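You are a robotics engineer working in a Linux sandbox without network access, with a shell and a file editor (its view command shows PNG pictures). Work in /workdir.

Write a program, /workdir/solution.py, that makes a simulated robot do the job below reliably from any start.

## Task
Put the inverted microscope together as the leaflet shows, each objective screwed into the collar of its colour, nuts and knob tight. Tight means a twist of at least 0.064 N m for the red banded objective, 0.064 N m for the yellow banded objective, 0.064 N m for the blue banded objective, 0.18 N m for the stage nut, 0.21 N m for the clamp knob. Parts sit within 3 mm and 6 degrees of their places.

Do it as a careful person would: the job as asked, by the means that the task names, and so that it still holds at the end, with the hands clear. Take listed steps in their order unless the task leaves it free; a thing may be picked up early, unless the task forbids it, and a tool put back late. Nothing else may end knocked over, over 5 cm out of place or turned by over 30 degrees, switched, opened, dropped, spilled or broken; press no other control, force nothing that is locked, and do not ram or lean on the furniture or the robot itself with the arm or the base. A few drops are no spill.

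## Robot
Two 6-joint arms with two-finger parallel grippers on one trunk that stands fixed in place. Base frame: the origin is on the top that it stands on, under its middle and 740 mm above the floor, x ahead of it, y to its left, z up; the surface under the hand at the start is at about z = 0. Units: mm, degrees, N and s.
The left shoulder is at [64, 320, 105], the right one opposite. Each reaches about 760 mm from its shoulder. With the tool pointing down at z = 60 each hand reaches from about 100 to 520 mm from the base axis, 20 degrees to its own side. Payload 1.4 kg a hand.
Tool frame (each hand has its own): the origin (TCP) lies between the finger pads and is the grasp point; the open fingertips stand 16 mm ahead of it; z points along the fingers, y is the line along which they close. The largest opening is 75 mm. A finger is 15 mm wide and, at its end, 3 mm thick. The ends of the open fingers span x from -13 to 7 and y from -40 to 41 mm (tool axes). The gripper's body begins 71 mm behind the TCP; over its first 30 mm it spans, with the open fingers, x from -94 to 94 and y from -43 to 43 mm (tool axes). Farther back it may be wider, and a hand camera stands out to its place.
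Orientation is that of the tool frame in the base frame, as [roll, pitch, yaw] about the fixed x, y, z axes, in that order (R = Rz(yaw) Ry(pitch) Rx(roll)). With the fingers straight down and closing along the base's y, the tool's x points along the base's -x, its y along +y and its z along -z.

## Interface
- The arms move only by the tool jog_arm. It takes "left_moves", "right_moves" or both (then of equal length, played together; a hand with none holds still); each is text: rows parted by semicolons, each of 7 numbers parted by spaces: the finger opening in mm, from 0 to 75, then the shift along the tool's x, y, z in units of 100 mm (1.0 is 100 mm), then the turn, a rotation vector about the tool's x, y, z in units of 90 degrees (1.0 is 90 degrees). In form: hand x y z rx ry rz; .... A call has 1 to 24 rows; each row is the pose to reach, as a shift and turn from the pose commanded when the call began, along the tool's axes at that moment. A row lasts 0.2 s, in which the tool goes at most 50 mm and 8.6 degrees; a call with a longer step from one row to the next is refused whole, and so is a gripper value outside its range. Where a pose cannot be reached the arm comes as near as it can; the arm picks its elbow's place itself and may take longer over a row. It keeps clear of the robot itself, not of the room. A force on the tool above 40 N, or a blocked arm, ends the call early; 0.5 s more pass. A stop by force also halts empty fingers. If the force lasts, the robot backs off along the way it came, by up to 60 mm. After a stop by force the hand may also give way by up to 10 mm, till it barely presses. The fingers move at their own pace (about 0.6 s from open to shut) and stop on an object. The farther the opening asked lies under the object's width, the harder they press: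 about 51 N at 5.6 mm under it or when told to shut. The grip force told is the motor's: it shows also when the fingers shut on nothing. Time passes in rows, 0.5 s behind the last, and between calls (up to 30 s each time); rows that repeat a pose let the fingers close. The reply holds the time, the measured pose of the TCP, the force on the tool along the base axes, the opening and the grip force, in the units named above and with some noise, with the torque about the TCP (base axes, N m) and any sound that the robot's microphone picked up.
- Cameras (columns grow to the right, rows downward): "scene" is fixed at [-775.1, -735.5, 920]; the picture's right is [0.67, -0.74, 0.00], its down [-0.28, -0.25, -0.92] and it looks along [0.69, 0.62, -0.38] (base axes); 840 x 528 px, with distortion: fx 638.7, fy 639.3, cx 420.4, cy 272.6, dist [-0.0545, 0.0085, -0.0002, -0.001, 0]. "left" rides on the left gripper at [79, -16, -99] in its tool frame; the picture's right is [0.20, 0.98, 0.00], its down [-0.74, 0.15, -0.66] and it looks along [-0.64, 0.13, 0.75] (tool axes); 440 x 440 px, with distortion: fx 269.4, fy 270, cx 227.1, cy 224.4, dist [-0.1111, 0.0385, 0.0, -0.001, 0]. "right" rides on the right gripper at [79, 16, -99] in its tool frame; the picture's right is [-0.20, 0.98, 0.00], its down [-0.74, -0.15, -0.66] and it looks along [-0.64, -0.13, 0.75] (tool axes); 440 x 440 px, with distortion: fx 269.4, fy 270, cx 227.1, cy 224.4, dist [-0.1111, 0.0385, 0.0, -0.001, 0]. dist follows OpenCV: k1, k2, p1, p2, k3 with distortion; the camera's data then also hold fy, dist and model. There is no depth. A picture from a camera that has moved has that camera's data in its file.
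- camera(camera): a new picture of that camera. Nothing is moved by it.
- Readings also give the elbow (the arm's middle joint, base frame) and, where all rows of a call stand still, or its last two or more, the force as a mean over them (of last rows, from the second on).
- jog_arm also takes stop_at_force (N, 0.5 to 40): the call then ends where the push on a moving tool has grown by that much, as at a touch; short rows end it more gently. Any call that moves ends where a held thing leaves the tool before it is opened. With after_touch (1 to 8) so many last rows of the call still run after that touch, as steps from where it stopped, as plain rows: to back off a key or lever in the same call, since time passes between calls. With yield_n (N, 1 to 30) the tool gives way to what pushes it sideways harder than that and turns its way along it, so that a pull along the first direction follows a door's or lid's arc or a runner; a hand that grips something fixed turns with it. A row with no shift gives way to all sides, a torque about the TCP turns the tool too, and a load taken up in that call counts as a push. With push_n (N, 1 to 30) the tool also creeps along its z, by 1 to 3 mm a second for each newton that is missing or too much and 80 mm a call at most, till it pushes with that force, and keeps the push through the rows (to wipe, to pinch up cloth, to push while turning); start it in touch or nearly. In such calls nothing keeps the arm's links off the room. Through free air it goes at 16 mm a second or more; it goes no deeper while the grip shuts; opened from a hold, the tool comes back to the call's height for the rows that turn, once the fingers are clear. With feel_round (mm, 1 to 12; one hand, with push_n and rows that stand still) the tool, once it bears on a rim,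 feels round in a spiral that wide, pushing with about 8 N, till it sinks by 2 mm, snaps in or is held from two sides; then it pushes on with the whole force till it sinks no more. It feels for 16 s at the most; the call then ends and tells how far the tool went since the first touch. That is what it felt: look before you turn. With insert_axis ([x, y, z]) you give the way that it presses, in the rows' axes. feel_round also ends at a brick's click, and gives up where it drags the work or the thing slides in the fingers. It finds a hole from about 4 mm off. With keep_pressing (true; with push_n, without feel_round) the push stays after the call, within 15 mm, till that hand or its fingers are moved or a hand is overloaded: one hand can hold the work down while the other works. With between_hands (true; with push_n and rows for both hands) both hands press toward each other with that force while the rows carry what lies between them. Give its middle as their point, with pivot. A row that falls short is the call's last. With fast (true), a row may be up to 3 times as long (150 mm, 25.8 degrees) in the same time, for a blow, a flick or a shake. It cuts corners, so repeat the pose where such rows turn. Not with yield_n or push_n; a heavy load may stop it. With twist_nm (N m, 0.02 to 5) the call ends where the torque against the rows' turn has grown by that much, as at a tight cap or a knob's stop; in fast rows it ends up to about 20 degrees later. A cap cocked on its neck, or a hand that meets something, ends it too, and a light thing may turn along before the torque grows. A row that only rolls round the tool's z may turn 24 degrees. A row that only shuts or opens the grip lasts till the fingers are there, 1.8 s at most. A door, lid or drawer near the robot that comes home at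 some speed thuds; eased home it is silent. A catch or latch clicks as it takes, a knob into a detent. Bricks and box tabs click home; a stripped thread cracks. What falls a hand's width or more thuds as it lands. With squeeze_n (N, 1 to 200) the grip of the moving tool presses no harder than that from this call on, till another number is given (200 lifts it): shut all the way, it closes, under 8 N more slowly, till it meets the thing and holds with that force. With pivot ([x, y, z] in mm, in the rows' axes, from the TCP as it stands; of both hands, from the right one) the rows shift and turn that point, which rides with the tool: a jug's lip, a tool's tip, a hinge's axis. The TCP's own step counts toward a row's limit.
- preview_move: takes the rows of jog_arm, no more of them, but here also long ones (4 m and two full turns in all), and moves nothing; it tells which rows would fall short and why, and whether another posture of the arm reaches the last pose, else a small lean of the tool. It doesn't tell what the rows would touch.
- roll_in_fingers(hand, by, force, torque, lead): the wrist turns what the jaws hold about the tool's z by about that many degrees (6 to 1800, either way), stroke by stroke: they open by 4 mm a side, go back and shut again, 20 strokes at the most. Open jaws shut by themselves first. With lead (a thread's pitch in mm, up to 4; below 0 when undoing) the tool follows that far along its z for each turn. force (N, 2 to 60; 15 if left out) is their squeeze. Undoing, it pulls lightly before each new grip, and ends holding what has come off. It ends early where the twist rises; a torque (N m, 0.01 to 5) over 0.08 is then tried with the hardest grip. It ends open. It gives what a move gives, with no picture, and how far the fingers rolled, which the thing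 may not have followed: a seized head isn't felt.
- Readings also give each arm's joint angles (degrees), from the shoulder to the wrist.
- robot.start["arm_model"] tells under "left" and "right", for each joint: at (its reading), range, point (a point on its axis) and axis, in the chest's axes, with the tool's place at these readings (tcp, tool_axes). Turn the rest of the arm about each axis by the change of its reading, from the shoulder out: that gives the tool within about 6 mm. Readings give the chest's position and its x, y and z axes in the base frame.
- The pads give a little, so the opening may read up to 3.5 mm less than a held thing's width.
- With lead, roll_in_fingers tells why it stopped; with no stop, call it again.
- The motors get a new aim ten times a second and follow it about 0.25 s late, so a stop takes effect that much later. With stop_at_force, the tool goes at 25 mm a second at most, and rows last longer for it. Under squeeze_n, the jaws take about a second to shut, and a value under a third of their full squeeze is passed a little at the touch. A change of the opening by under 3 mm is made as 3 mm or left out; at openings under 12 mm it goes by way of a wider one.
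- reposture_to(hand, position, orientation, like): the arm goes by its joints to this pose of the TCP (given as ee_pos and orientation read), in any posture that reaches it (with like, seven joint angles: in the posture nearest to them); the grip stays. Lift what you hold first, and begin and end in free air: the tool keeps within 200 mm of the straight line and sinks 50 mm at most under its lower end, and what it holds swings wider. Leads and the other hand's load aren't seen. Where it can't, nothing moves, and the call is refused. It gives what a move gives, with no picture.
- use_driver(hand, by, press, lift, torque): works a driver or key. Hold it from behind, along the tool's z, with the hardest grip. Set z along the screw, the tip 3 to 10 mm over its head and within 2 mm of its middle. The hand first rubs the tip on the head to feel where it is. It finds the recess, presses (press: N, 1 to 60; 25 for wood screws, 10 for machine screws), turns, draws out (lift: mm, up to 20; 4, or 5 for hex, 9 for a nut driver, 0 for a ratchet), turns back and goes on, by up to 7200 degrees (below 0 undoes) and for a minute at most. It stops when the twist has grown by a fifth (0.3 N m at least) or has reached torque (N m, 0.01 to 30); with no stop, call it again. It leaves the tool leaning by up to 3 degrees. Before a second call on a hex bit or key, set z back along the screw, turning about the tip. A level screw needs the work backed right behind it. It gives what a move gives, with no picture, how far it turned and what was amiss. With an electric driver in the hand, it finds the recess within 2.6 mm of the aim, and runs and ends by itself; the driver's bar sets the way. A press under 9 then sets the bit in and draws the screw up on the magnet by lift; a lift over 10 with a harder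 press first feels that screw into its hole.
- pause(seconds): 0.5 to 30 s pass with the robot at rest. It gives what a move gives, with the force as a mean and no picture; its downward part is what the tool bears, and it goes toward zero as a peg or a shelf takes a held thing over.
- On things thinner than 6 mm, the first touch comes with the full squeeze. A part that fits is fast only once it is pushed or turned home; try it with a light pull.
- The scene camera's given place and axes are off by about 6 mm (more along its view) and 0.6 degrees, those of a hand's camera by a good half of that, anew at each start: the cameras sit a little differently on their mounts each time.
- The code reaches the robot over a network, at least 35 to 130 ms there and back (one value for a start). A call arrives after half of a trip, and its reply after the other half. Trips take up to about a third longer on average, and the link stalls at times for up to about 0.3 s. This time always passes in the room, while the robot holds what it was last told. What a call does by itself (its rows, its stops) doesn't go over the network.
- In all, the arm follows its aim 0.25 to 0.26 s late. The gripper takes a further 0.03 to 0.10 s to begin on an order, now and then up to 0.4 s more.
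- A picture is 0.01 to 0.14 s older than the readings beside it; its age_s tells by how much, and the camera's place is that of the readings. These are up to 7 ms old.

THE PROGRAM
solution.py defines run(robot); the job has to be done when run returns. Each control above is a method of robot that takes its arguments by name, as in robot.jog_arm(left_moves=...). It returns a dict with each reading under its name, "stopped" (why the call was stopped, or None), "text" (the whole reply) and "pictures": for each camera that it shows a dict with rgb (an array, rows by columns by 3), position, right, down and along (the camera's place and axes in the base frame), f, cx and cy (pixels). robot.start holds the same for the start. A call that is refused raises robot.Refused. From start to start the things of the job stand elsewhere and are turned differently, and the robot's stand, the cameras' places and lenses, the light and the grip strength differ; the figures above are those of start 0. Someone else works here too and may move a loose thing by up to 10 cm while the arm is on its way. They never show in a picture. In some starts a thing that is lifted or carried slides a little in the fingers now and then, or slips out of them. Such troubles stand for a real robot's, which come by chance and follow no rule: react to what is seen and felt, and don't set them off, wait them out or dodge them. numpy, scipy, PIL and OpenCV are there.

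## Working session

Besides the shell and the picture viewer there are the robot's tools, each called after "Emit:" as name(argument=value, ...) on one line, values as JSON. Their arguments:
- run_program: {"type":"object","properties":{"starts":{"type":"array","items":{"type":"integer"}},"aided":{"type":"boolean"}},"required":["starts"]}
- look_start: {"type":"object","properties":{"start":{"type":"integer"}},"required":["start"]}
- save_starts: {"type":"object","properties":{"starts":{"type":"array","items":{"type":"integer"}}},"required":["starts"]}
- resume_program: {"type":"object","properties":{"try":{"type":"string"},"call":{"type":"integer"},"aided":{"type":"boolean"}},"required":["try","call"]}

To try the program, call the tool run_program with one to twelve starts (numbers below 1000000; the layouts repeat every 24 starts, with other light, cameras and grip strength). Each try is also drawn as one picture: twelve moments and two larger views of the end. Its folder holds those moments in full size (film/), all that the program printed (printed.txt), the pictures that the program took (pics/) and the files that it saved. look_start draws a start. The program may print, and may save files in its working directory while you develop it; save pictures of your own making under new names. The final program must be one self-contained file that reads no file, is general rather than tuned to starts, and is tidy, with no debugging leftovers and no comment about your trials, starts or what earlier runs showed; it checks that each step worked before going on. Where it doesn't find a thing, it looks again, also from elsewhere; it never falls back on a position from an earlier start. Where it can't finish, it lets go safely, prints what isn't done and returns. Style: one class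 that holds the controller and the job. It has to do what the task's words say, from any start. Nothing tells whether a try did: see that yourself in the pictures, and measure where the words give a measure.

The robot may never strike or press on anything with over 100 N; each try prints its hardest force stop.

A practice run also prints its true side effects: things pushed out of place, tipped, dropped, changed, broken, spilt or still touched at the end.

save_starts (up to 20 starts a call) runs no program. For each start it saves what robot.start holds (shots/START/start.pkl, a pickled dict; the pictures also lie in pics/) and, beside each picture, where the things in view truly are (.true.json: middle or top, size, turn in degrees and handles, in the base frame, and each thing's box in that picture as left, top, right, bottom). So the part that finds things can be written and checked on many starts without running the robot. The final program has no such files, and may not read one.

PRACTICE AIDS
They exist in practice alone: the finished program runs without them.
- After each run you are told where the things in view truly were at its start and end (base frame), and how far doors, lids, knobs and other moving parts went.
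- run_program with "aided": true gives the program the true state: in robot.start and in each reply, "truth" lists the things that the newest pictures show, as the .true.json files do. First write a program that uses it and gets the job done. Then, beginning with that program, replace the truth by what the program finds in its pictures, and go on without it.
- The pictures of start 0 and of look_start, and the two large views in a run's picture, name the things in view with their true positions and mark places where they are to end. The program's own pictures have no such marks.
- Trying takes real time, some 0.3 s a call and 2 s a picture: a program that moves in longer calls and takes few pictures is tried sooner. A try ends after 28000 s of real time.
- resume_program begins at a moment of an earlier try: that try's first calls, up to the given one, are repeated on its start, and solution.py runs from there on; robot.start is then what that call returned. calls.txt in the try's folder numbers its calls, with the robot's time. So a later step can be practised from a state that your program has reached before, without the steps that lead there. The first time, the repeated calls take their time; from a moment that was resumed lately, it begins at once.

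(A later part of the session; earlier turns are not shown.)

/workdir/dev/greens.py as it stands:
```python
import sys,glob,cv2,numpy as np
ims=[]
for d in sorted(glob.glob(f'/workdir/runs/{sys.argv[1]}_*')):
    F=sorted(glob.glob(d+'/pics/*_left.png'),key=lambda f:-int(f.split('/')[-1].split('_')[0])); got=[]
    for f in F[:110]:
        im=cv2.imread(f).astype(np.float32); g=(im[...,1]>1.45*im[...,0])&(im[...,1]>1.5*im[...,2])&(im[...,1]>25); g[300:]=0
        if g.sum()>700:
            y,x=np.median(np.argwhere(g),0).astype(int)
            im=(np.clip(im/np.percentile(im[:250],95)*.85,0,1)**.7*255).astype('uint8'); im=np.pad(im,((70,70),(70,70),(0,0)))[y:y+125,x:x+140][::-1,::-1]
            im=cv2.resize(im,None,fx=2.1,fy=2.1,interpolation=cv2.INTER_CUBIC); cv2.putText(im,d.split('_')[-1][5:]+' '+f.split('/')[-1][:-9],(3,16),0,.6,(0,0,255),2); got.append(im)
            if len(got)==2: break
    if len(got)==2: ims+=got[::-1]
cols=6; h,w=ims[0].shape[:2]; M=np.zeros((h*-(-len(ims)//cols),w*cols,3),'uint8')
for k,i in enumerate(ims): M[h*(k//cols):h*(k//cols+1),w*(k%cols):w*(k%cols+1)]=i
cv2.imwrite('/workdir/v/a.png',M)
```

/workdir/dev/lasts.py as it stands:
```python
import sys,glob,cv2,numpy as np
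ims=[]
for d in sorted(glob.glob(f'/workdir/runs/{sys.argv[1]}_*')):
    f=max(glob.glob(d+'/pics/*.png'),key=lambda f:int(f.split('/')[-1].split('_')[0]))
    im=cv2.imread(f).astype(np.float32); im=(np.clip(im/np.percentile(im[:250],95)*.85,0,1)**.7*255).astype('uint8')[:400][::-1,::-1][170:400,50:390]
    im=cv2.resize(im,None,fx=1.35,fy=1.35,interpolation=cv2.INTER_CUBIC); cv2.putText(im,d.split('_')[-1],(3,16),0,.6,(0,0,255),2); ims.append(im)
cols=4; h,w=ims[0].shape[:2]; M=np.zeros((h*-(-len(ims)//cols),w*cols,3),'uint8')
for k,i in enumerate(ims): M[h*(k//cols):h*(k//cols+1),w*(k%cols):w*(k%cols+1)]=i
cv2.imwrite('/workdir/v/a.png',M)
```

```bash
cd /workdir/dev; python3 lasts.py 058; cp ../v/a.png ../v/l.png; python3 greens.py 058; cp ../v/a.png ../v/g.png; cat ../runs/058_start92/printed.txt; echo ----; cat ../runs/058_start129/printed.txt; ls ../runs/058_start92 ../runs/058_start129
```

```text
The red objective is tight: the wrist reads 0.25 N m.
The yellow objective is tight: the wrist reads 0.26 N m.
The blue objective is tight: the wrist reads 0.25 N m.
Trouble: a part slipped out of the fingers.
The stage nut 1 is tight: the wrist reads 0.37 N m.
Trouble: the fingers met something beside the stage nut.
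Trouble: the fingers met something beside the stage nut.
Trouble: the fingers met something beside the stage nut.
Trouble: the fingers met something beside the stage nut.
Trouble: the fingers met something beside the stage nut.
Trouble: the fingers met something beside the stage nut.
Trouble: the fingers met something beside the stage nut.
Trouble: the fingers met something beside the stage nut.
Trouble: the fingers met something beside the stage nut.
Trouble: the fingers met something beside the stage nut.
Trouble: the fingers met something beside the stage nut.
Trouble: the fingers met something beside the stage nut.
Trouble: the fingers met something beside the stage nut.
Trouble: the fingers met something beside the stage nut.
Not done: stage nut 2, dish ring, culture dish, lamp pillar, lamp arm, clamp knob, condenser, light filter, lamp housing, eyepiece 1, eyepiece 2, eyecup 1, eyecup 2.
----
The red objective is tight: the wrist reads 0.31 N m.
The yellow objective is tight: the wrist reads 0.31 N m.
The blue objective is tight: the wrist reads 0.22 N m.
The stage nut 1 is tight: the wrist reads 0.36 N m.
Trouble: the stage nut is not where it was.
Trouble: the arm could not follow its path.
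The stage nut 2 is tight: the wrist reads 0.35 N m.
Trouble: the clamp knob does not sit well.
Trouble: the clamp knob is not where it was.
Trouble: the clamp knob has left its seat.
Trouble: there is no grip for the clamp knob on its side.
Trouble: there is no grip for the clamp knob on its side.
Trouble: there is no grip for the clamp knob.
Trouble: the clamp knob upside down is not where it was.
Trouble: the clamp knob upside down is not where it was.
Trouble: the clamp knob upside down is not where it was.
Trouble: the clamp knob upside down is not where it was.
Trouble: there is no grip for the clamp knob on its side.
Trouble: the clamp knob upside down is not where it was.
Trouble: the clamp knob upside down is not where it was.
Trouble: the clamp knob upside down is not where it was.
Not done: clamp knob, condenser, light filter, lamp housing, eyepiece 1, eyepiece 2, eyecup 1, eyecup 2.
../runs/058_start129:
calls.txt
film
film.png
pics
printed.txt
solution.py

../runs/058_start92:
calls.txt
film
film.png
pics
printed.txt
solution.py
```

View /workdir/v/l.png

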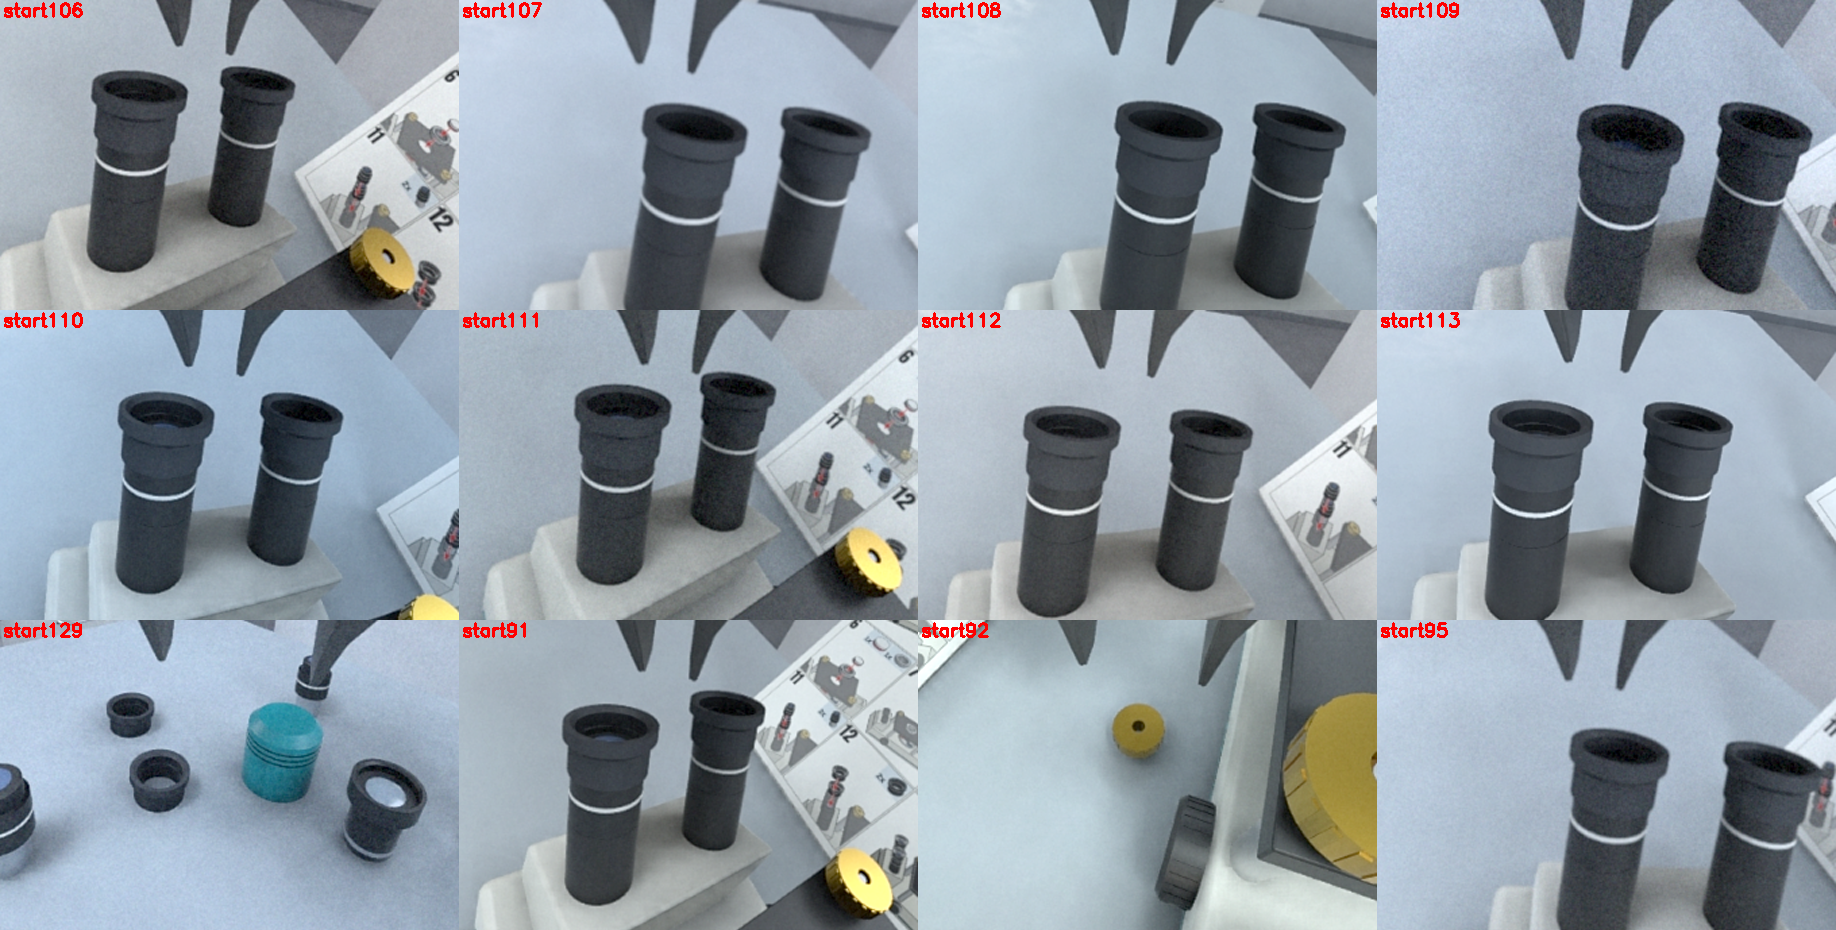

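View /workdir/v/g.png

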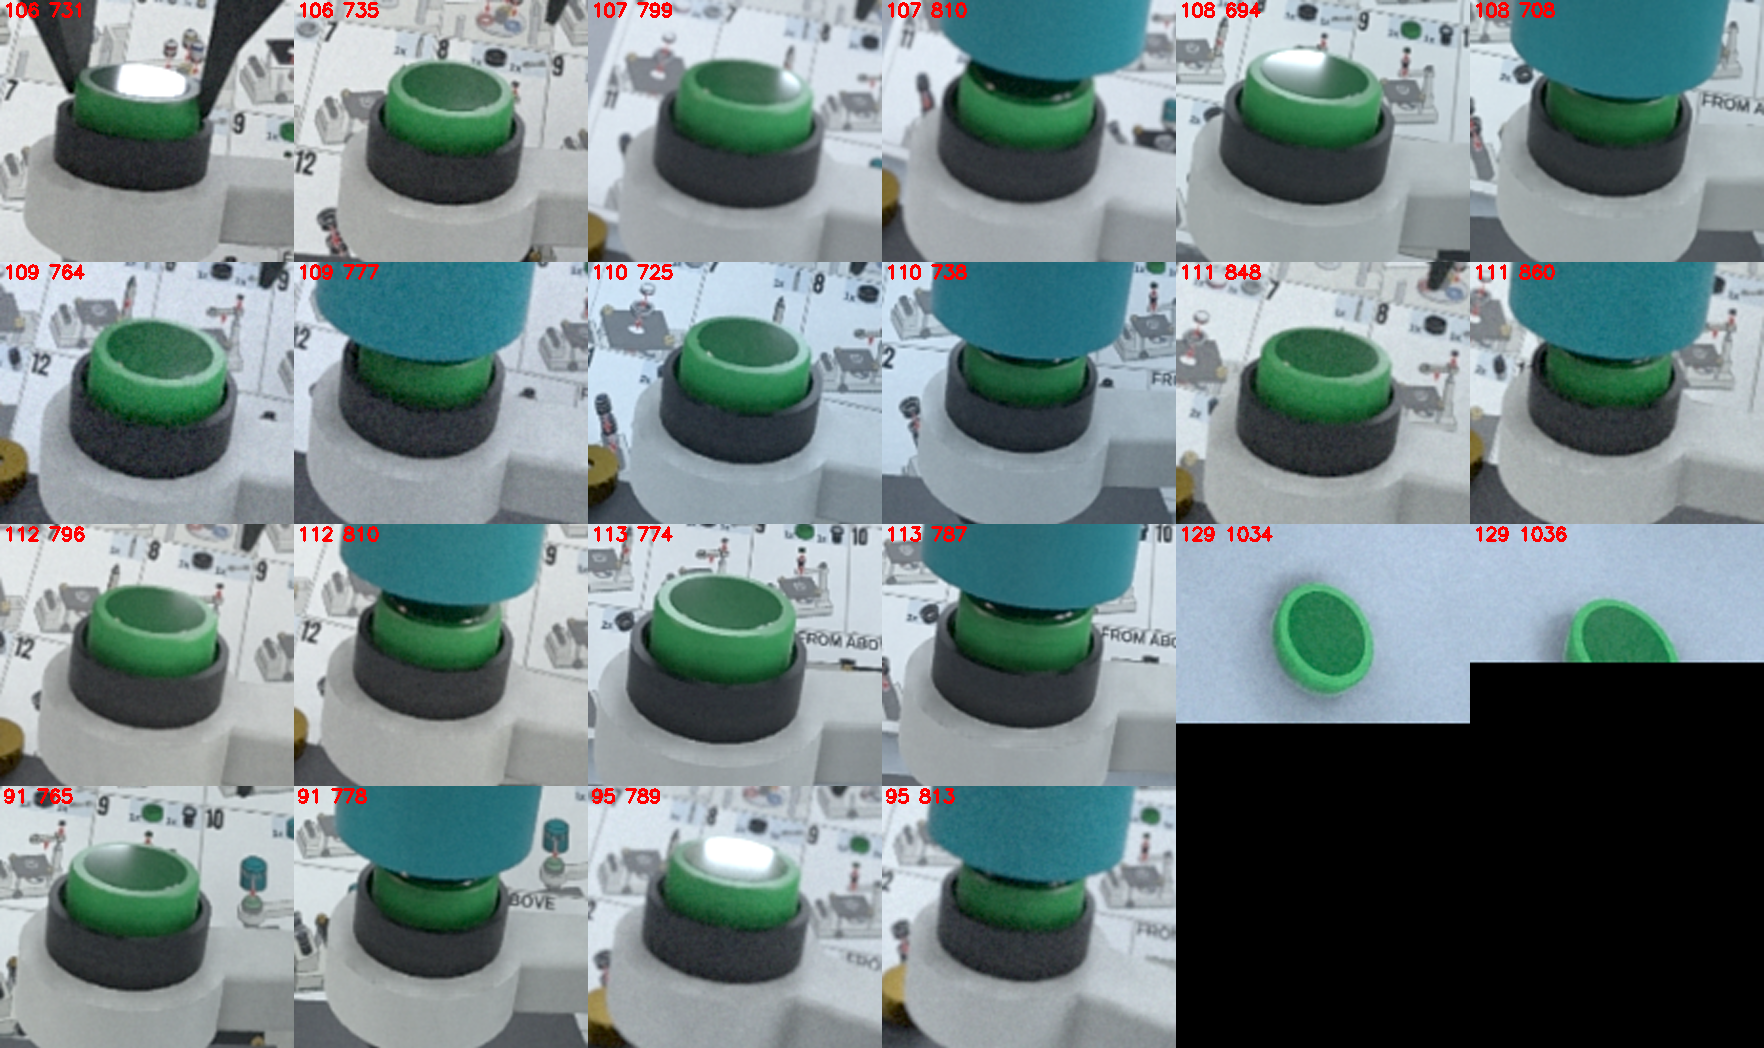

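```bash
cd /workdir; cat src/d_job.py | head -c 29500
```

```text
    # ------------------------------------------------------------ choosing grips

    def strain(self, arm, tools, axis, rise, gap, things, daring=0):
        """How awkward each of some hand poses is, with its approach along an axis; infinite where impossible.

        The margins round things are cut by `daring`.
        """
        poses = shift(axis, np.array([0, .3, 1]) * rise) @ tools[..., None, :, :]
        joints, spare = self.joints_for(arm, poses)
        spare, room = spare.min(-1), np.zeros(poses.shape[:-2])
        if (spare > 2).any():
            room[spare > 2] = self.room(arm, joints[spare > 2], gap, things, -8).min(-1) + daring
        room = np.minimum(room.min(-1), room[..., -1] - 6)
        cost = 40 / np.clip(spare, 2, 20) + 40 / np.clip(room, 1, 10) + abs(joints[..., 0, 4:]) @ [1 / 10, 1 / 30]
        return np.where(room > 1.2, cost + 12 * (arm.name == 'right'), np.inf)

    def others(self, *things):
        return [other for other in self.known() if not any(other is thing for thing in things)]

    def plan(self, thing, start, seat, clear=RISE, without=(), daring=0):
        """The best arm and grip to take a part from one pose to another. The cost is infinite if there is none.

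        The right arm reaches the stand only at a stretch, where it is too soft for close fits.
        Grips with which the part has missed its seat are avoided.
        """
        others, period, top = self.others(thing, *without), PERIOD.get(thing.kind), 2 * MODELS[thing.kind].centre[2]
        seats = seat @ spin(Z, np.arange(0, 360, period or 15))
        plans = []
        for arm in self.arms:
            for style in GRIPS[thing.kind]:
                risk = (seat[2, 3] > 40) * (25 * (arm.name == 'right') + 45 * (style.width == thing.poor_width))
                grips, skew, rise = grip_poses(style, PITCHES), spin(Z, style.skew), max(RISE, top + 15 - style.tip)
                taking = self.strain(arm, start @ skew @ grips, start[:3, 2], rise, style.gap, others, daring)
                tools = seats @ grips[:, :None if period else 1, None]
                giving = self.strain(arm, tools, seat[:3, 2], clear, min(style.width + 10, 75), others)
                cost = taking[..., None] + giving + PITCHES[:, None, None] / 7 + style.handicap + risk
                pitch, turn, which = np.unravel_index(cost.argmin(), cost.shape)
                plans.append(Record(cost=cost.min(), arm=arm, style=style, grip=skew @ grips[pitch, turn], gap=style.gap,
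                                    rise=rise, pitch=PITCHES[pitch],
                                    seated=inverse(seat) @ tools[pitch, turn if period else 0, which]))
        return min(plans, key=lambda plan: plan.cost)

    def plan_strokes(self, thing):
        """The arm and grip for turning a screwed part, and the longest stroke that they allow."""
        style, plans = GRIPS[thing.kind][0], []
        grips, gap = grip_poses(style, PITCHES), style.width + 10
        for arm in self.arms:
            strain = self.strain(arm, self.place_of(thing) @ grips, Z, 25, gap, self.others(thing))
            sweeps = np.maximum.accumulate([np.roll(strain, k, -1) for k in range(15)], 0)
            cost = sweeps + (400 / (np.arange(15) - .9).clip(.1))[:, None, None] + PITCHES[:, None] / 7
            count, pitch, turn = np.unravel_index(cost.argmin(), cost.shape)
            plans.append(Record(cost=cost.min(), arm=arm, style=style, grip=grips[pitch, turn], gap=gap, rise=25,
                                pitch=PITCHES[pitch], stroke=15 * count))
        return min(plans, key=lambda plan: plan.cost)

    def plan_tipping(self, thing, start):
        """The arm and grip for a fallen part that lean halfway toward where it is to be tipped."""
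        style, pitches, posture = GRIPS[thing.kind][0], np.array([50, 45, -35, -40]), POSTURES[thing.kind]
        grips, plans = grip_poses(style, pitches), []
        from_top = (inverse(posture.rest) @ grips)[..., 2, 2] < 0
        for arm in self.arms:
            cost = self.strain(arm, start @ grips, Z, RISE, style.gap, self.others(thing))
            cost[~from_top & (posture.nearer == thing.part)] = np.inf
            pitch, turn = np.unravel_index(cost.argmin(), cost.shape)
            plans.append(Record(cost=cost.min(), arm=arm, style=style, grip=grips[pitch, turn], gap=style.gap, rise=RISE,
                                pitch=pitches[pitch]))
        return min(plans, key=lambda plan: plan.cost)

    def free_spots(self, thing, arm):
        """Poses for a part on free table in front of an arm, the roomiest first."""
        body, first = MODELS[thing.kind], -80 if arm.name == 'left' else -10
        heading, reach, turn = self.random.uniform((first, 200, 0), (80, 480, 360), (4000, 3)).T
        spots = arm.base @ spin(Z, heading) @ shift(X, reach) @ spin(Z, turn) @ pose(-body.centre * [1, 1, 0])
        points = carry(spots, cover(body, np.eye(4))[:, :3])
        room = np.minimum.reduce([self.distance_to(self.others(thing), points), norm(points[..., :2]) - 110,
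                                  norm((points - arm.base[:3, 3])[..., :2]) - 130]).min(1)
        return spots[np.argsort(-room)[:(room > 25).sum()]]

    # ------------------------------------------------------------ picking up

    def confirm(self, arm, thing, kind):
        """Look at a thing again, and give it up if it is not where and how it was."""
        before = self.place_of(thing)
        merit = self.look(arm).merit.get(id(thing), .5)
        if merit < (.45 - thing.lenience if thing.carrier is None else .25) and thing.frame is not None and thing.trust < 2:
            self.forget(thing)
        change = untwist(inverse(before) @ self.place_of(thing))
        if thing.kind != kind or norm(change[:3]) > 12 or norm(change[3:]) > 10:
            raise RuntimeError(f'the {kind} has been moved')

    def reach_for(self, thing, plan):
        """Put the open fingers round a part."""
        arm, kind = plan.arm, thing.kind
        self.give_way_to(arm)
        for count in range(9):
            if self.doubt(arm, self.place_of(thing) @ plan.grip, thing) < max(4, 2 * count - 2):
                break
            points = np.array([self.place_of(other)[:3, 3] for other in self.known()])
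            self.vantage(arm, points, np.exp(-norm(points - self.place_of(thing)[:3, 3]) / 150))
        else:
            raise RuntimeError(f'the {arm.name} camera finds nothing to go by')
        arm.opening = plan.gap
        self.travel(arm, self.place_of(thing) @ shift(Z, plan.rise) @ plan.grip)
        arm.entry, arm.way_out = self.tool(arm), self.place_of(thing)[:3, 2]
        for height in (2, 0, 0):
            if height or norm(self.pad_offset(thing, plan)[:3]) > 1.6:
                if height:
                    self.confirm(arm, thing, kind)
                arm.aim = arm.read
                if self.slide(arm, self.place_of(thing) @ shift(Z, height) @ plan.grip, stop_at_force=15):
                    raise RuntimeError(f'the fingers met something beside the {thing.kind}')
                if height:
                    self.confirm(arm, thing, kind)

    def pad_offset(self, thing, plan):
        """From the pads to where they should be on a part."""
        return untwist(inverse(self.tool(plan.arm) @ PAD) @ self.place_of(thing) @ plan.grip @ PAD)

    def take(self, thing, plan):
        arm, style = plan.arm, plan.style
        self.log('plan', thing.kind, arm.name, 'cost', plan.cost, 'pitch', plan.pitch, 'width', style.width, 'skew', style.skew, self.joints_for(arm, self.place_of(thing) @ plan.grip)[0].round())
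        self.reach_for(thing, plan)
        self.set_fingers(arm, 0, style.squeeze)
        offset = self.pad_offset(thing, plan)
        self.log('gripped', arm.gap, style.width, offset, self.robot.last[arm.name + '_gripper_force'])
        if not -5 - style.squash < arm.gap - style.width < 3:
            self.set_fingers(arm, plan.gap)
            raise RuntimeError(f'the fingers missed the {thing.kind}')
        in_hand = PAD @ twist(offset * [1, 0, 1, 0, 1, 0]) @ inverse(plan.grip @ PAD) @ spin(Z, style.skew)
        self.put(thing, in_hand, (2, .3, .6, .7, 1.5, .7), arm, PAD @ spin(Y, plan.pitch))
        arm.held, arm.width, arm.least_gap, thing.trust = thing, style.width, style.width - 6 - style.squash, 0
        self.back_off(arm, plan.rise)
        self.look(arm)
        thing.trust, thing.proven = 2, True
        self.log('in hand', self.pad_offset(thing, plan), arm.gap, arm.force)

    # ------------------------------------------------------------ putting on

    def seat_of(self, step):
        return self.place_of(self.fitted[step.host]) @ step.seat if step.host else step.seat

    def miss(self, thing, step):
        """A part's offset from its seat, leaving out turns that make no difference."""
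        offset = inverse(self.seat_of(step)) @ self.place_of(thing)
        return untwist(offset @ spin(Z, -idle_turn(thing.kind, offset)))

    def hand_for(self, arm, step, height, plan=None):
        """The pose of a hand that holds its part at some height over the seat."""
        seat, in_hand = self.seat_of(step), inverse(self.tool(arm)) @ self.place_of(arm.held)
        offset = plan.seated @ in_hand if plan else inverse(seat) @ self.place_of(arm.held)
        return seat @ pose(height * Z, idle_turn(step.kind, offset) * Z) @ step.tilt @ inverse(in_hand)

    def line_up(self, arm, step):
        """Bring a held part right over its seat, and look at both."""
        self.slide(arm, self.hand_for(arm, step, step.depth + 7), stop_at_force=15)
        self.look(arm)
        arm.aim = arm.aim @ twist(untwist(inverse(arm.aim) @ arm.read) / 2)
        self.log('lined', self.miss(arm.held, step))

    def insert(self, arm, step):
        """Lower a held part into its seat. Where it bears on a rim, lift it and try a little to the side."""
        thing = arm.held
        for attempt in range(14):
            self.line_up(arm, step)
            if norm(self.miss(thing, step)[:2]) > 8:
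                continue
            seat = self.seat_of(step)
            depthwise = unit(np.cross(np.cross(seat[:3, 2], (self.place_of(thing) - self.camera(arm))[:3, 3]), seat[:3, 2]))
            aside = seat[:3, :3] @ spin(Z, 137.5 * attempt)[:3, 0] * np.sqrt(max(attempt - 1, 0)) * .7
            aside = pose(aside + depthwise * (.6 * aside @ depthwise - UNDERSHOOT.get(thing.kind, 0)))
            self.slide(arm, aside @ self.hand_for(arm, step, step.depth + 2.5), .06, hold=1)
            self.log('  above', self.miss(thing, step), arm.force)
            arm.aim, idle = arm.read, arm.force
            self.creep(arm, aside @ self.hand_for(arm, step, step.depth - 4))
            self.log('pecked', aside[:3, 3], self.miss(thing, step), arm.force)
            if self.miss(thing, step)[2] < step.depth - 1.8 and self.press_home(arm, step, aside, idle):
                return
            self.back_off(arm, step.depth + 7 - self.miss(thing, step)[2])
        thing.poor_width = arm.width
        raise RuntimeError(f'the {step.name} does not find its seat')

    def press_home(self, arm, step, aside, idle):
        """Push a part that has entered its seat on in short steps, until it is seen to be down.

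        The hand gives way to side forces, and nothing that is wedged is forced.
        The long pillar, once it is well in, is left to slide home by its weight.
        """
        thing, axis = arm.held, self.seat_of(step)[:3, 2]
        for _ in range(int(step.depth / 3) + 8):
            push = (arm.force - idle) @ axis
            side = arm.force - idle - push * axis
            give = pose(unit(side) * np.clip(.3 * (norm(side) - 2), 0, 2.5))
            if self.miss(thing, step)[2] < step.rest + .5 or push > 9:
                merit, miss = self.look(arm).merit.get(id(thing), .5), self.miss(thing, step)
                self.log('seen', self.miss(thing, step))
                if merit < .3 or norm(miss[:2]) > 6 or step.depth > 15 and miss[2] > step.depth - 8:
                    break
                allowed = np.interp(push, (9, 22), (1.7, np.clip((step.depth - step.rest) / 2, 1.7, 3)))
                if miss[2] < step.rest + allowed or step.kind == 'lamp pillar':
                    return True
                if push > 25 or norm(miss[3:5]) > 4 and step.kind != 'eyecup':
                    break
            self.creep(arm, give @ aside @ self.hand_for(arm, step, max(self.miss(thing, step)[2] - 5, step.rest - 2)))
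            self.log('pressed', self.miss(thing, step), arm.force - idle, untwist(inverse(arm.read) @ arm.aim))
        return False

    def place(self, thing, step, plan):
        """Carry a held part to its seat or to a spot on the table, and let go of it there."""
        arm = plan.arm
        self.travel(arm, self.hand_for(arm, step, step.clear, plan))
        self.look(arm)
        arm.aim, arm.entry, arm.way_out = arm.read, self.tool(arm), self.seat_of(step)[:3, 2]
        self.log('CK', step.name, 'brought')
        if step.host:
            self.insert(arm, step)
        else:
            self.line_up(arm, step)
            self.slide(arm, self.hand_for(arm, step, -2.5), .06, stop_at_force=15)
        self.settle(thing, step, step.rest, self.miss(thing, step)[5])
        arm.held = None
        self.let_go(arm, arm.width, max(step.clear, 25))
        self.inspect(arm, thing, step, step.rest)

    def settle(self, thing, step, height, turn=0):
        """Take a part to rest in its seat, and allow for all under it having shifted."""
        seated, lean = step.seat @ pose(height * Z, turn * Z), LEAN.get(thing.kind, .25)
        self.put(thing, seated, (.25, .25, 1.2, lean, lean, 1.5) if step.host else ON_TABLE, self.fitted.get(step.host))
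        for link in self.ancestry(thing.carrier):
            lean = LEAN.get(link.kind, .1) / 2
            self.loosen(link, (.15, .15, .3 * (link.carrier is not None), lean, lean, .1 + lean), link.frame)

    def let_go(self, arm, width, rise):
        self.slide(arm, self.tool(arm), hold=0)
        self.set_fingers(arm, width + 10)
        self.back_off(arm, rise)

    def inspect(self, arm, thing, step, height, least_merit=.3):
        """Look whether a part that was let go rests in its seat or nearby.

        In doubt it is looked at from elsewhere too, and the clearest sight of it decides.
        """
        marks, sights = carry(self.seat_of(step), MODELS[thing.kind].centre * [[1, 1, 1], [1, 1, 2]]), []
        cocking = 5 * (step.kind == 'eyecup')
        likely = (0, 0, max(3, step.depth / 5), cocking, cocking, 1) if step.host else (3, 3, 0, 0, 0, 3)
        for attempt in range(3):
            if attempt:
                self.vantage(arm, marks, [1, 1])
                self.settle(thing, step, height)
            for spread in (likely, (4, 4, 4, 4, 4, 2)):
                merit = self.look(arm, thing, spread).merit.get(id(thing), 0)
                if merit > .45 or thing.frame is None:
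                    break
            self.log('inspected', thing.frame is not None and self.miss(thing, step), merit)
            if thing.frame is not None:
                if merit > .45 and (not step.host or self.sits(thing, step, height)):
                    return
                sights.append((merit, thing.frame @ twist(self.state[thing.slots])))
        merit, frame = max(sights, key=lambda sight: sight[0], default=(0, None))
        if merit < least_merit and not thing.tight:
            self.forget(thing)
            thing.fell = True
            raise RuntimeError(f'the {step.name} has left its seat')
        self.put(thing, frame, (1, 1, 1, .5, .5, 1.5), thing.carrier)
        if step.host and not self.sits(thing, step, height):
            raise RuntimeError(f'the {step.name} does not sit well')

    def seek_in_seat(self, step):
        """Look whether a part that was lost right over its seat has dropped into it."""
        arm, seat = self.arms[0], self.seat_of(step)
        for thing in self.things:
            lost = thing.part == step.kind and thing.frame is None and thing.last is not None
            if lost and norm((thing.last - seat[:3, 3])[:2]) < 50:
                thing.kind, thing.last, thing.proven = thing.part, None, False
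                self.settle(thing, step, step.rest)
                self.give_way_to(arm)
                self.vantage(arm, carry(seat, [MODELS[thing.kind].centre]), [1])
                self.inspect(arm, thing, step, step.rest, .46)

    def sits(self, thing, step, height):
        miss, skew = self.miss(thing, step), 3.5 if step.kind == 'eyecup' else 5.5
        return norm(miss[:2]) < 2.5 and miss[2] < max(height + 2.2, 3.2 * bool(step.twist)) and norm(miss[3:]) < skew

    # ------------------------------------------------------------ screwing

    def allow_play(self):
        """Allow for the part that a screw bears on, and those under it, having been dragged along."""
        bearer = [thing for thing in self.fitted.values() if thing.kind in SEAT_PLAY][-1]
        for link in self.ancestry(bearer)[:-1]:
            self.loosen(link, SEAT_PLAY[link.kind], link.frame)

    def screw(self, thing, step):
        """Turn a part home, stroke by stroke, until the wrist measures well over the torque that makes it tight."""
        plan = self.plan_strokes(thing)
        self.log('strokes', plan.arm.name, plan.cost, 'pitch', plan.pitch, 'stroke', plan.stroke)
        if not np.isfinite(plan.cost):
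            raise RuntimeError(f'there is no room to turn the {step.name}')
        arm, width = plan.arm, plan.style.width
        self.allow_play()
        self.reach_for(thing, plan)
        height = self.miss(thing, step)[2]
        start = spin(Z, idle_turn(step.kind, inverse(self.seat_of(step)) @ self.place_of(thing))) @ plan.grip

        def sweep(begin, end, drop, **options):
            turns = np.linspace(begin, end, 3 + int(abs(end - begin) / 6))
            way = self.reading_for(arm, self.seat_of(step) @ shift(Z, height - drop) @ spin(Z, -turns) @ start)
            stopped = self.follow(arm, np.array([arm.aim, *way[1:]]), **options)
            offset = inverse(self.seat_of(step)) @ self.tool(arm) @ inverse(start)
            return stopped, (60 - idle_turn(step.kind, offset)) % 360 - 60

        enough = step.twist + .15
        for count in range(int(600 * step.rest / step.lead / plan.stroke) + 5):
            arm.opening, far = width - 4, height > 1.2 + step.lead * plan.stroke / 360
            stopped, turned = sweep(0, plan.stroke - 12, 1, pace=2 if far else 1.2, hold=0, fast=bool(far),
                                    twist_nm=.6 * step.twist + (.15 if far else .05))
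            self.log('stroke', count, round(turned), height, (inverse(self.seat_of(step)) @ self.tool(arm) @ inverse(start))[:3, 3], arm.force, arm.torque[2], arm.gap)
            if arm.gap < width - 3.3:
                raise RuntimeError(f'the fingers missed the {step.name}')
            if stopped:
                arm.opening, nudge, torques = 0, 1.2 + 14 * step.twist, [0]
                for angle in np.arange(turned, min(turned + 11 * nudge, plan.stroke), nudge):
                    turned = sweep(angle, angle + nudge, 0, hold=2)[1]
                    torques = [torques[-1], arm.torque[2]]
                    self.log('   tighten', turned, arm.torque)
                    torque = (sum(torques) + min(torques)) / 3
                    if torque > enough:
                        print(f'The {step.name} is tight: the wrist reads {torque:.2f} N m.')
                        self.log('CK', step.name, 'tight')
                        self.let_go(arm, width, 25)
                        self.allow_play()
                        thing.tight = True
                        return self.inspect(arm, thing, step, 0)
                enough = max(enough - .02 * (not far), step.twist + .08)
            drop = min(step.lead * turned / 360, max(height, 0))
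            height -= drop
            thing.frame = thing.frame @ shift(Z, -drop)
            arm.opening = width + 10
            sweep(turned, 0, 0, pace=2.4, hold=1, fast=True)
            if count % 3 == 2:
                self.loosen(thing, (0, 0, 1, 0, 0, 0), thing.frame)
                self.allow_play()
                self.look(arm)
                arm.aim, height = arm.read, self.miss(thing, step)[2]
                self.log('  seen', self.miss(thing, step))
        raise RuntimeError(f'the {step.name} does not come tight')

    # ------------------------------------------------------------ the whole job

    def move_aside(self, thing, planner, limit=np.inf, daring=0):
        """Move a part to the free spot from which a planner finds it easiest to go on, if that costs less than a limit.

        For a part that takes daring to get at, any free spot will do.
        """
        here, spots = self.place_of(thing), self.free_spots(thing, self.arms[0])[:180:3]
        onward = np.array([min(planner(spot).cost, 200 if daring else np.inf) for spot in spots])
        plans = {i: self.plan(thing, here, spots[i], daring=daring) for i in np.argsort(onward)[:36] if onward[i] < limit - 10}
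        best = min(plans, key=lambda i: plans[i].cost + 2 * onward[i] + norm((spots[i] - here)[:3, 3]) / 40, default=None)
        if best is None or plans[best].cost >= limit:
            return False
        self.log('relay', thing.kind, untwist(spots[best]), limit, onward[best])
        self.take(thing, plans[best])
        self.place(thing, table_step(thing.kind, spots[best]), plans[best])
        self.log('CK', thing.kind, 'relayed')
        return True

    def make_room(self, thing):
        """Move aside a loose neighbour that is in the way of a part's grips. Tells whether there was one."""
        def onward(other):
            return lambda start: self.plan(other, start, start) if norm((start - here)[:3, 3]) > 150 else Record(cost=np.inf)

        here = self.place_of(thing)
        loose = [other for other in self.others(thing) if other.carrier is None and other.kind in GRIPS]
        plan = self.plan(thing, here, here, without=loose)
        if np.isinf(plan.cost):
            return False
        near = [other for other in loose if norm((self.place_of(other) - here)[:3, 3]) < 250]
        alone = [other for other in near if np.isfinite(self.plan(thing, here, here, without=[other]).cost)]
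        tool = (here @ plan.grip)[None]
        jointly = [other for other in near if np.isinf(self.strain(plan.arm, tool, Z, plan.rise, plan.gap, [other]))]
        return any(self.move_aside(other, onward(other)) for other in alone + jointly)

    def relay(self, thing, planner):
        """The plan that a planner makes for a part. If that is awkward, the part or its neighbours are first moved."""
        kind = thing.kind
        for _ in range(4):
            plan = planner(self.place_of(thing))
            if plan.cost > 60 and self.move_aside(thing, planner, plan.cost):
                plan = planner(self.place_of(thing))
            if thing.kind != kind:
                raise RuntimeError(f'the {kind} has tipped over')
            if np.isfinite(plan.cost):
                return plan
            here = self.place_of(thing)
            if np.isinf(self.plan(thing, here, here).cost) and not self.make_room(thing):
                if not any(self.move_aside(thing, planner, daring=daring) for daring in (2, 4.5, 11)):
                    break
        if thing.trust < 1:
            self.forget(thing)
        raise RuntimeError(f'there is no grip for the {thing.kind}')

    def stand_up(self, thing):
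        """Tip a fallen part by a quarter turn toward upright, and put it on the table again."""
        plan = self.relay(thing, lambda start: self.plan_tipping(thing, start))
        self.take(thing, plan)
        part = inverse(self.tool(plan.arm)) @ self.place_of(thing) @ POSTURES[thing.kind].rest
        thing.kind = POSTURES[thing.kind].nearer
        frames = part @ spin(Z, [0] if thing.kind == thing.part else np.arange(360)) @ inverse(POSTURES[thing.kind].rest)
        self.put(thing, frames[frames[:, 2, 2].argmin()], (1, .3, 1, .7, 2, .7), plan.arm, PAD)
        self.set_down(plan.arm)
        self.log('CK', thing.kind, 'tipped')

    def fit(self, step):
        """Do one step of the leaflet, going on from wherever its part is now."""
        def candidates():
            return [thing for thing in self.known(step.kind) if not any(thing is done for done in self.fitted.values())]

        if self.known('stand'):
            self.seek_in_seat(step)
        for count in range(25):
            settled = all(thing.frame is not None for thing in self.things) and any(thing.trust > 0 for thing in candidates())
            if candidates() and self.known('stand') and (settled or count > 4):
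                break
            for thing in self.things:
                if thing.frame is None and count > 5 and not thing.fell:
                    self.forget(thing)
                    thing.fell = True
            self.explore()
        if not candidates():
            raise RuntimeError(f'the {step.name} cannot be found')
        thing = max(candidates(), key=lambda thing: (thing.carrier is not None, thing.trust, thing.kind == thing.part))
        while thing.kind != thing.part:
            self.stand_up(thing)
        if not (thing.tight or self.sits(thing, step, step.rest)):
            plan = self.relay(thing, lambda start: self.plan(thing, start, self.seat_of(step), step.clear))
            self.take(thing, plan)
            self.place(thing, step, plan)
        if step.twist:
            self.log('CK', step.name, 'on thread')
            self.screw(thing, step)
        self.fitted[step.name] = thing
        self.log('CK', step.name, 'done')

    def recheck(self, step):
        """Look whether a fitted part has since been jolted askew, and if so put it on anew."""
        thing = self.fitted.pop(step.name, None)
        if thing:
            self.give_way_to(self.arms[0])
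            self.settle(thing, step, step.rest)
            self.inspect(self.arms[0], thing, step, step.rest)
        self.fit(step)

    def set_down(self, arm):
        """Put a held part on a near and roomy spot that its grip allows, as level as it allows."""
        thing, others = arm.held, self.others(arm.held)
        spots, grip = self.free_spots(thing, arm)[:600], inverse(self.place_of(thing)) @ self.tool(arm)
        crowding = 800 / self.distance_to(others, carry(spots, cover(MODELS[thing.kind], np.eye(4))[:, :3])).min(1)
        for angle in sorted(range(-60, 61, 5), key=abs):
            step, tilt = table_step(thing.kind, None), pose(turn=angle * grip[:3, 1])
            step.tilt = shift(Z, max(0, -cover(MODELS[thing.kind], tilt)[:, 2].min())) @ tilt
            tools = spots @ step.tilt @ grip
            cost = self.strain(arm, tools, Z, RISE, arm.width + 10, others)
            if np.isfinite(cost).any():
                room = self.room(arm, self.joints_for(arm, tools)[0], arm.width + 10, others, -99).min(-1)
                cost += 200 / np.clip(room, 1, 40)
                step.seat = spots[np.argmin(cost + crowding + norm(tools[:, :3, 3] - self.tool(arm)[:3, 3]) / 30)]
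                self.log('set down', angle, cost.min())
                return self.place(thing, step, Record(arm=arm, seated=grip))
        raise RuntimeError(f'there is no place to put the {thing.kind} down')

    def recover(self):
        """Get both hands empty and into free air."""
        self.note(self.robot.pause(seconds=1))
        for arm in self.arms:
            arm.aim = arm.read
            self.check_load(arm)
            if not arm.held and not arm.parked:
                self.set_fingers(arm, max(arm.opening, arm.gap + 10 * (arm.opening < arm.gap)))
            if arm.way_out is not None:
                self.back_off(arm, (45 if arm.held else 10) + max((arm.entry - self.tool(arm))[:3, 3] @ arm.way_out, 10))
            if arm.held:
                self.set_down(arm)

    def persist(self, action, *arguments, tries=14):
        """Do something, recovering from mishaps between tries. Tells whether it was done."""
        for attempt in range(tries):
            try:
                if attempt:
                    self.recover()
                action(*arguments)
                return True
            except (RuntimeError, ValueError, self.robot.Refused) as trouble:
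                self.log('CK', 'TROUBLE', trouble)
                print(f'Trouble: {trouble}.')
        return False

    def withdraw(self):
        for arm in self.arms:
            self.park(arm)

    def assemble(self):
        if (self.fitted or self.persist(self.survey)) and all(step.name in self.fitted or self.persist(self.fit, step) for step in STEPS):
            for step in 2 * [step for step in STEPS if step.kind == 'eyecup']:
                self.persist(self.recheck, step)
        self.persist(self.recover, tries=2)
        self.persist(self.withdraw)
        undone = [step.name for step in STEPS if step.name not in self.fitted]
        print('Not done: ' + ', '.join(undone) + '.' if undone else 'The microscope is put together.')


def run(robot):
    Assembler(robot).assemble()
```

```bash
cd /workdir; cat src/d_job.py | tail -c +29501
```

```text
(no output)
```

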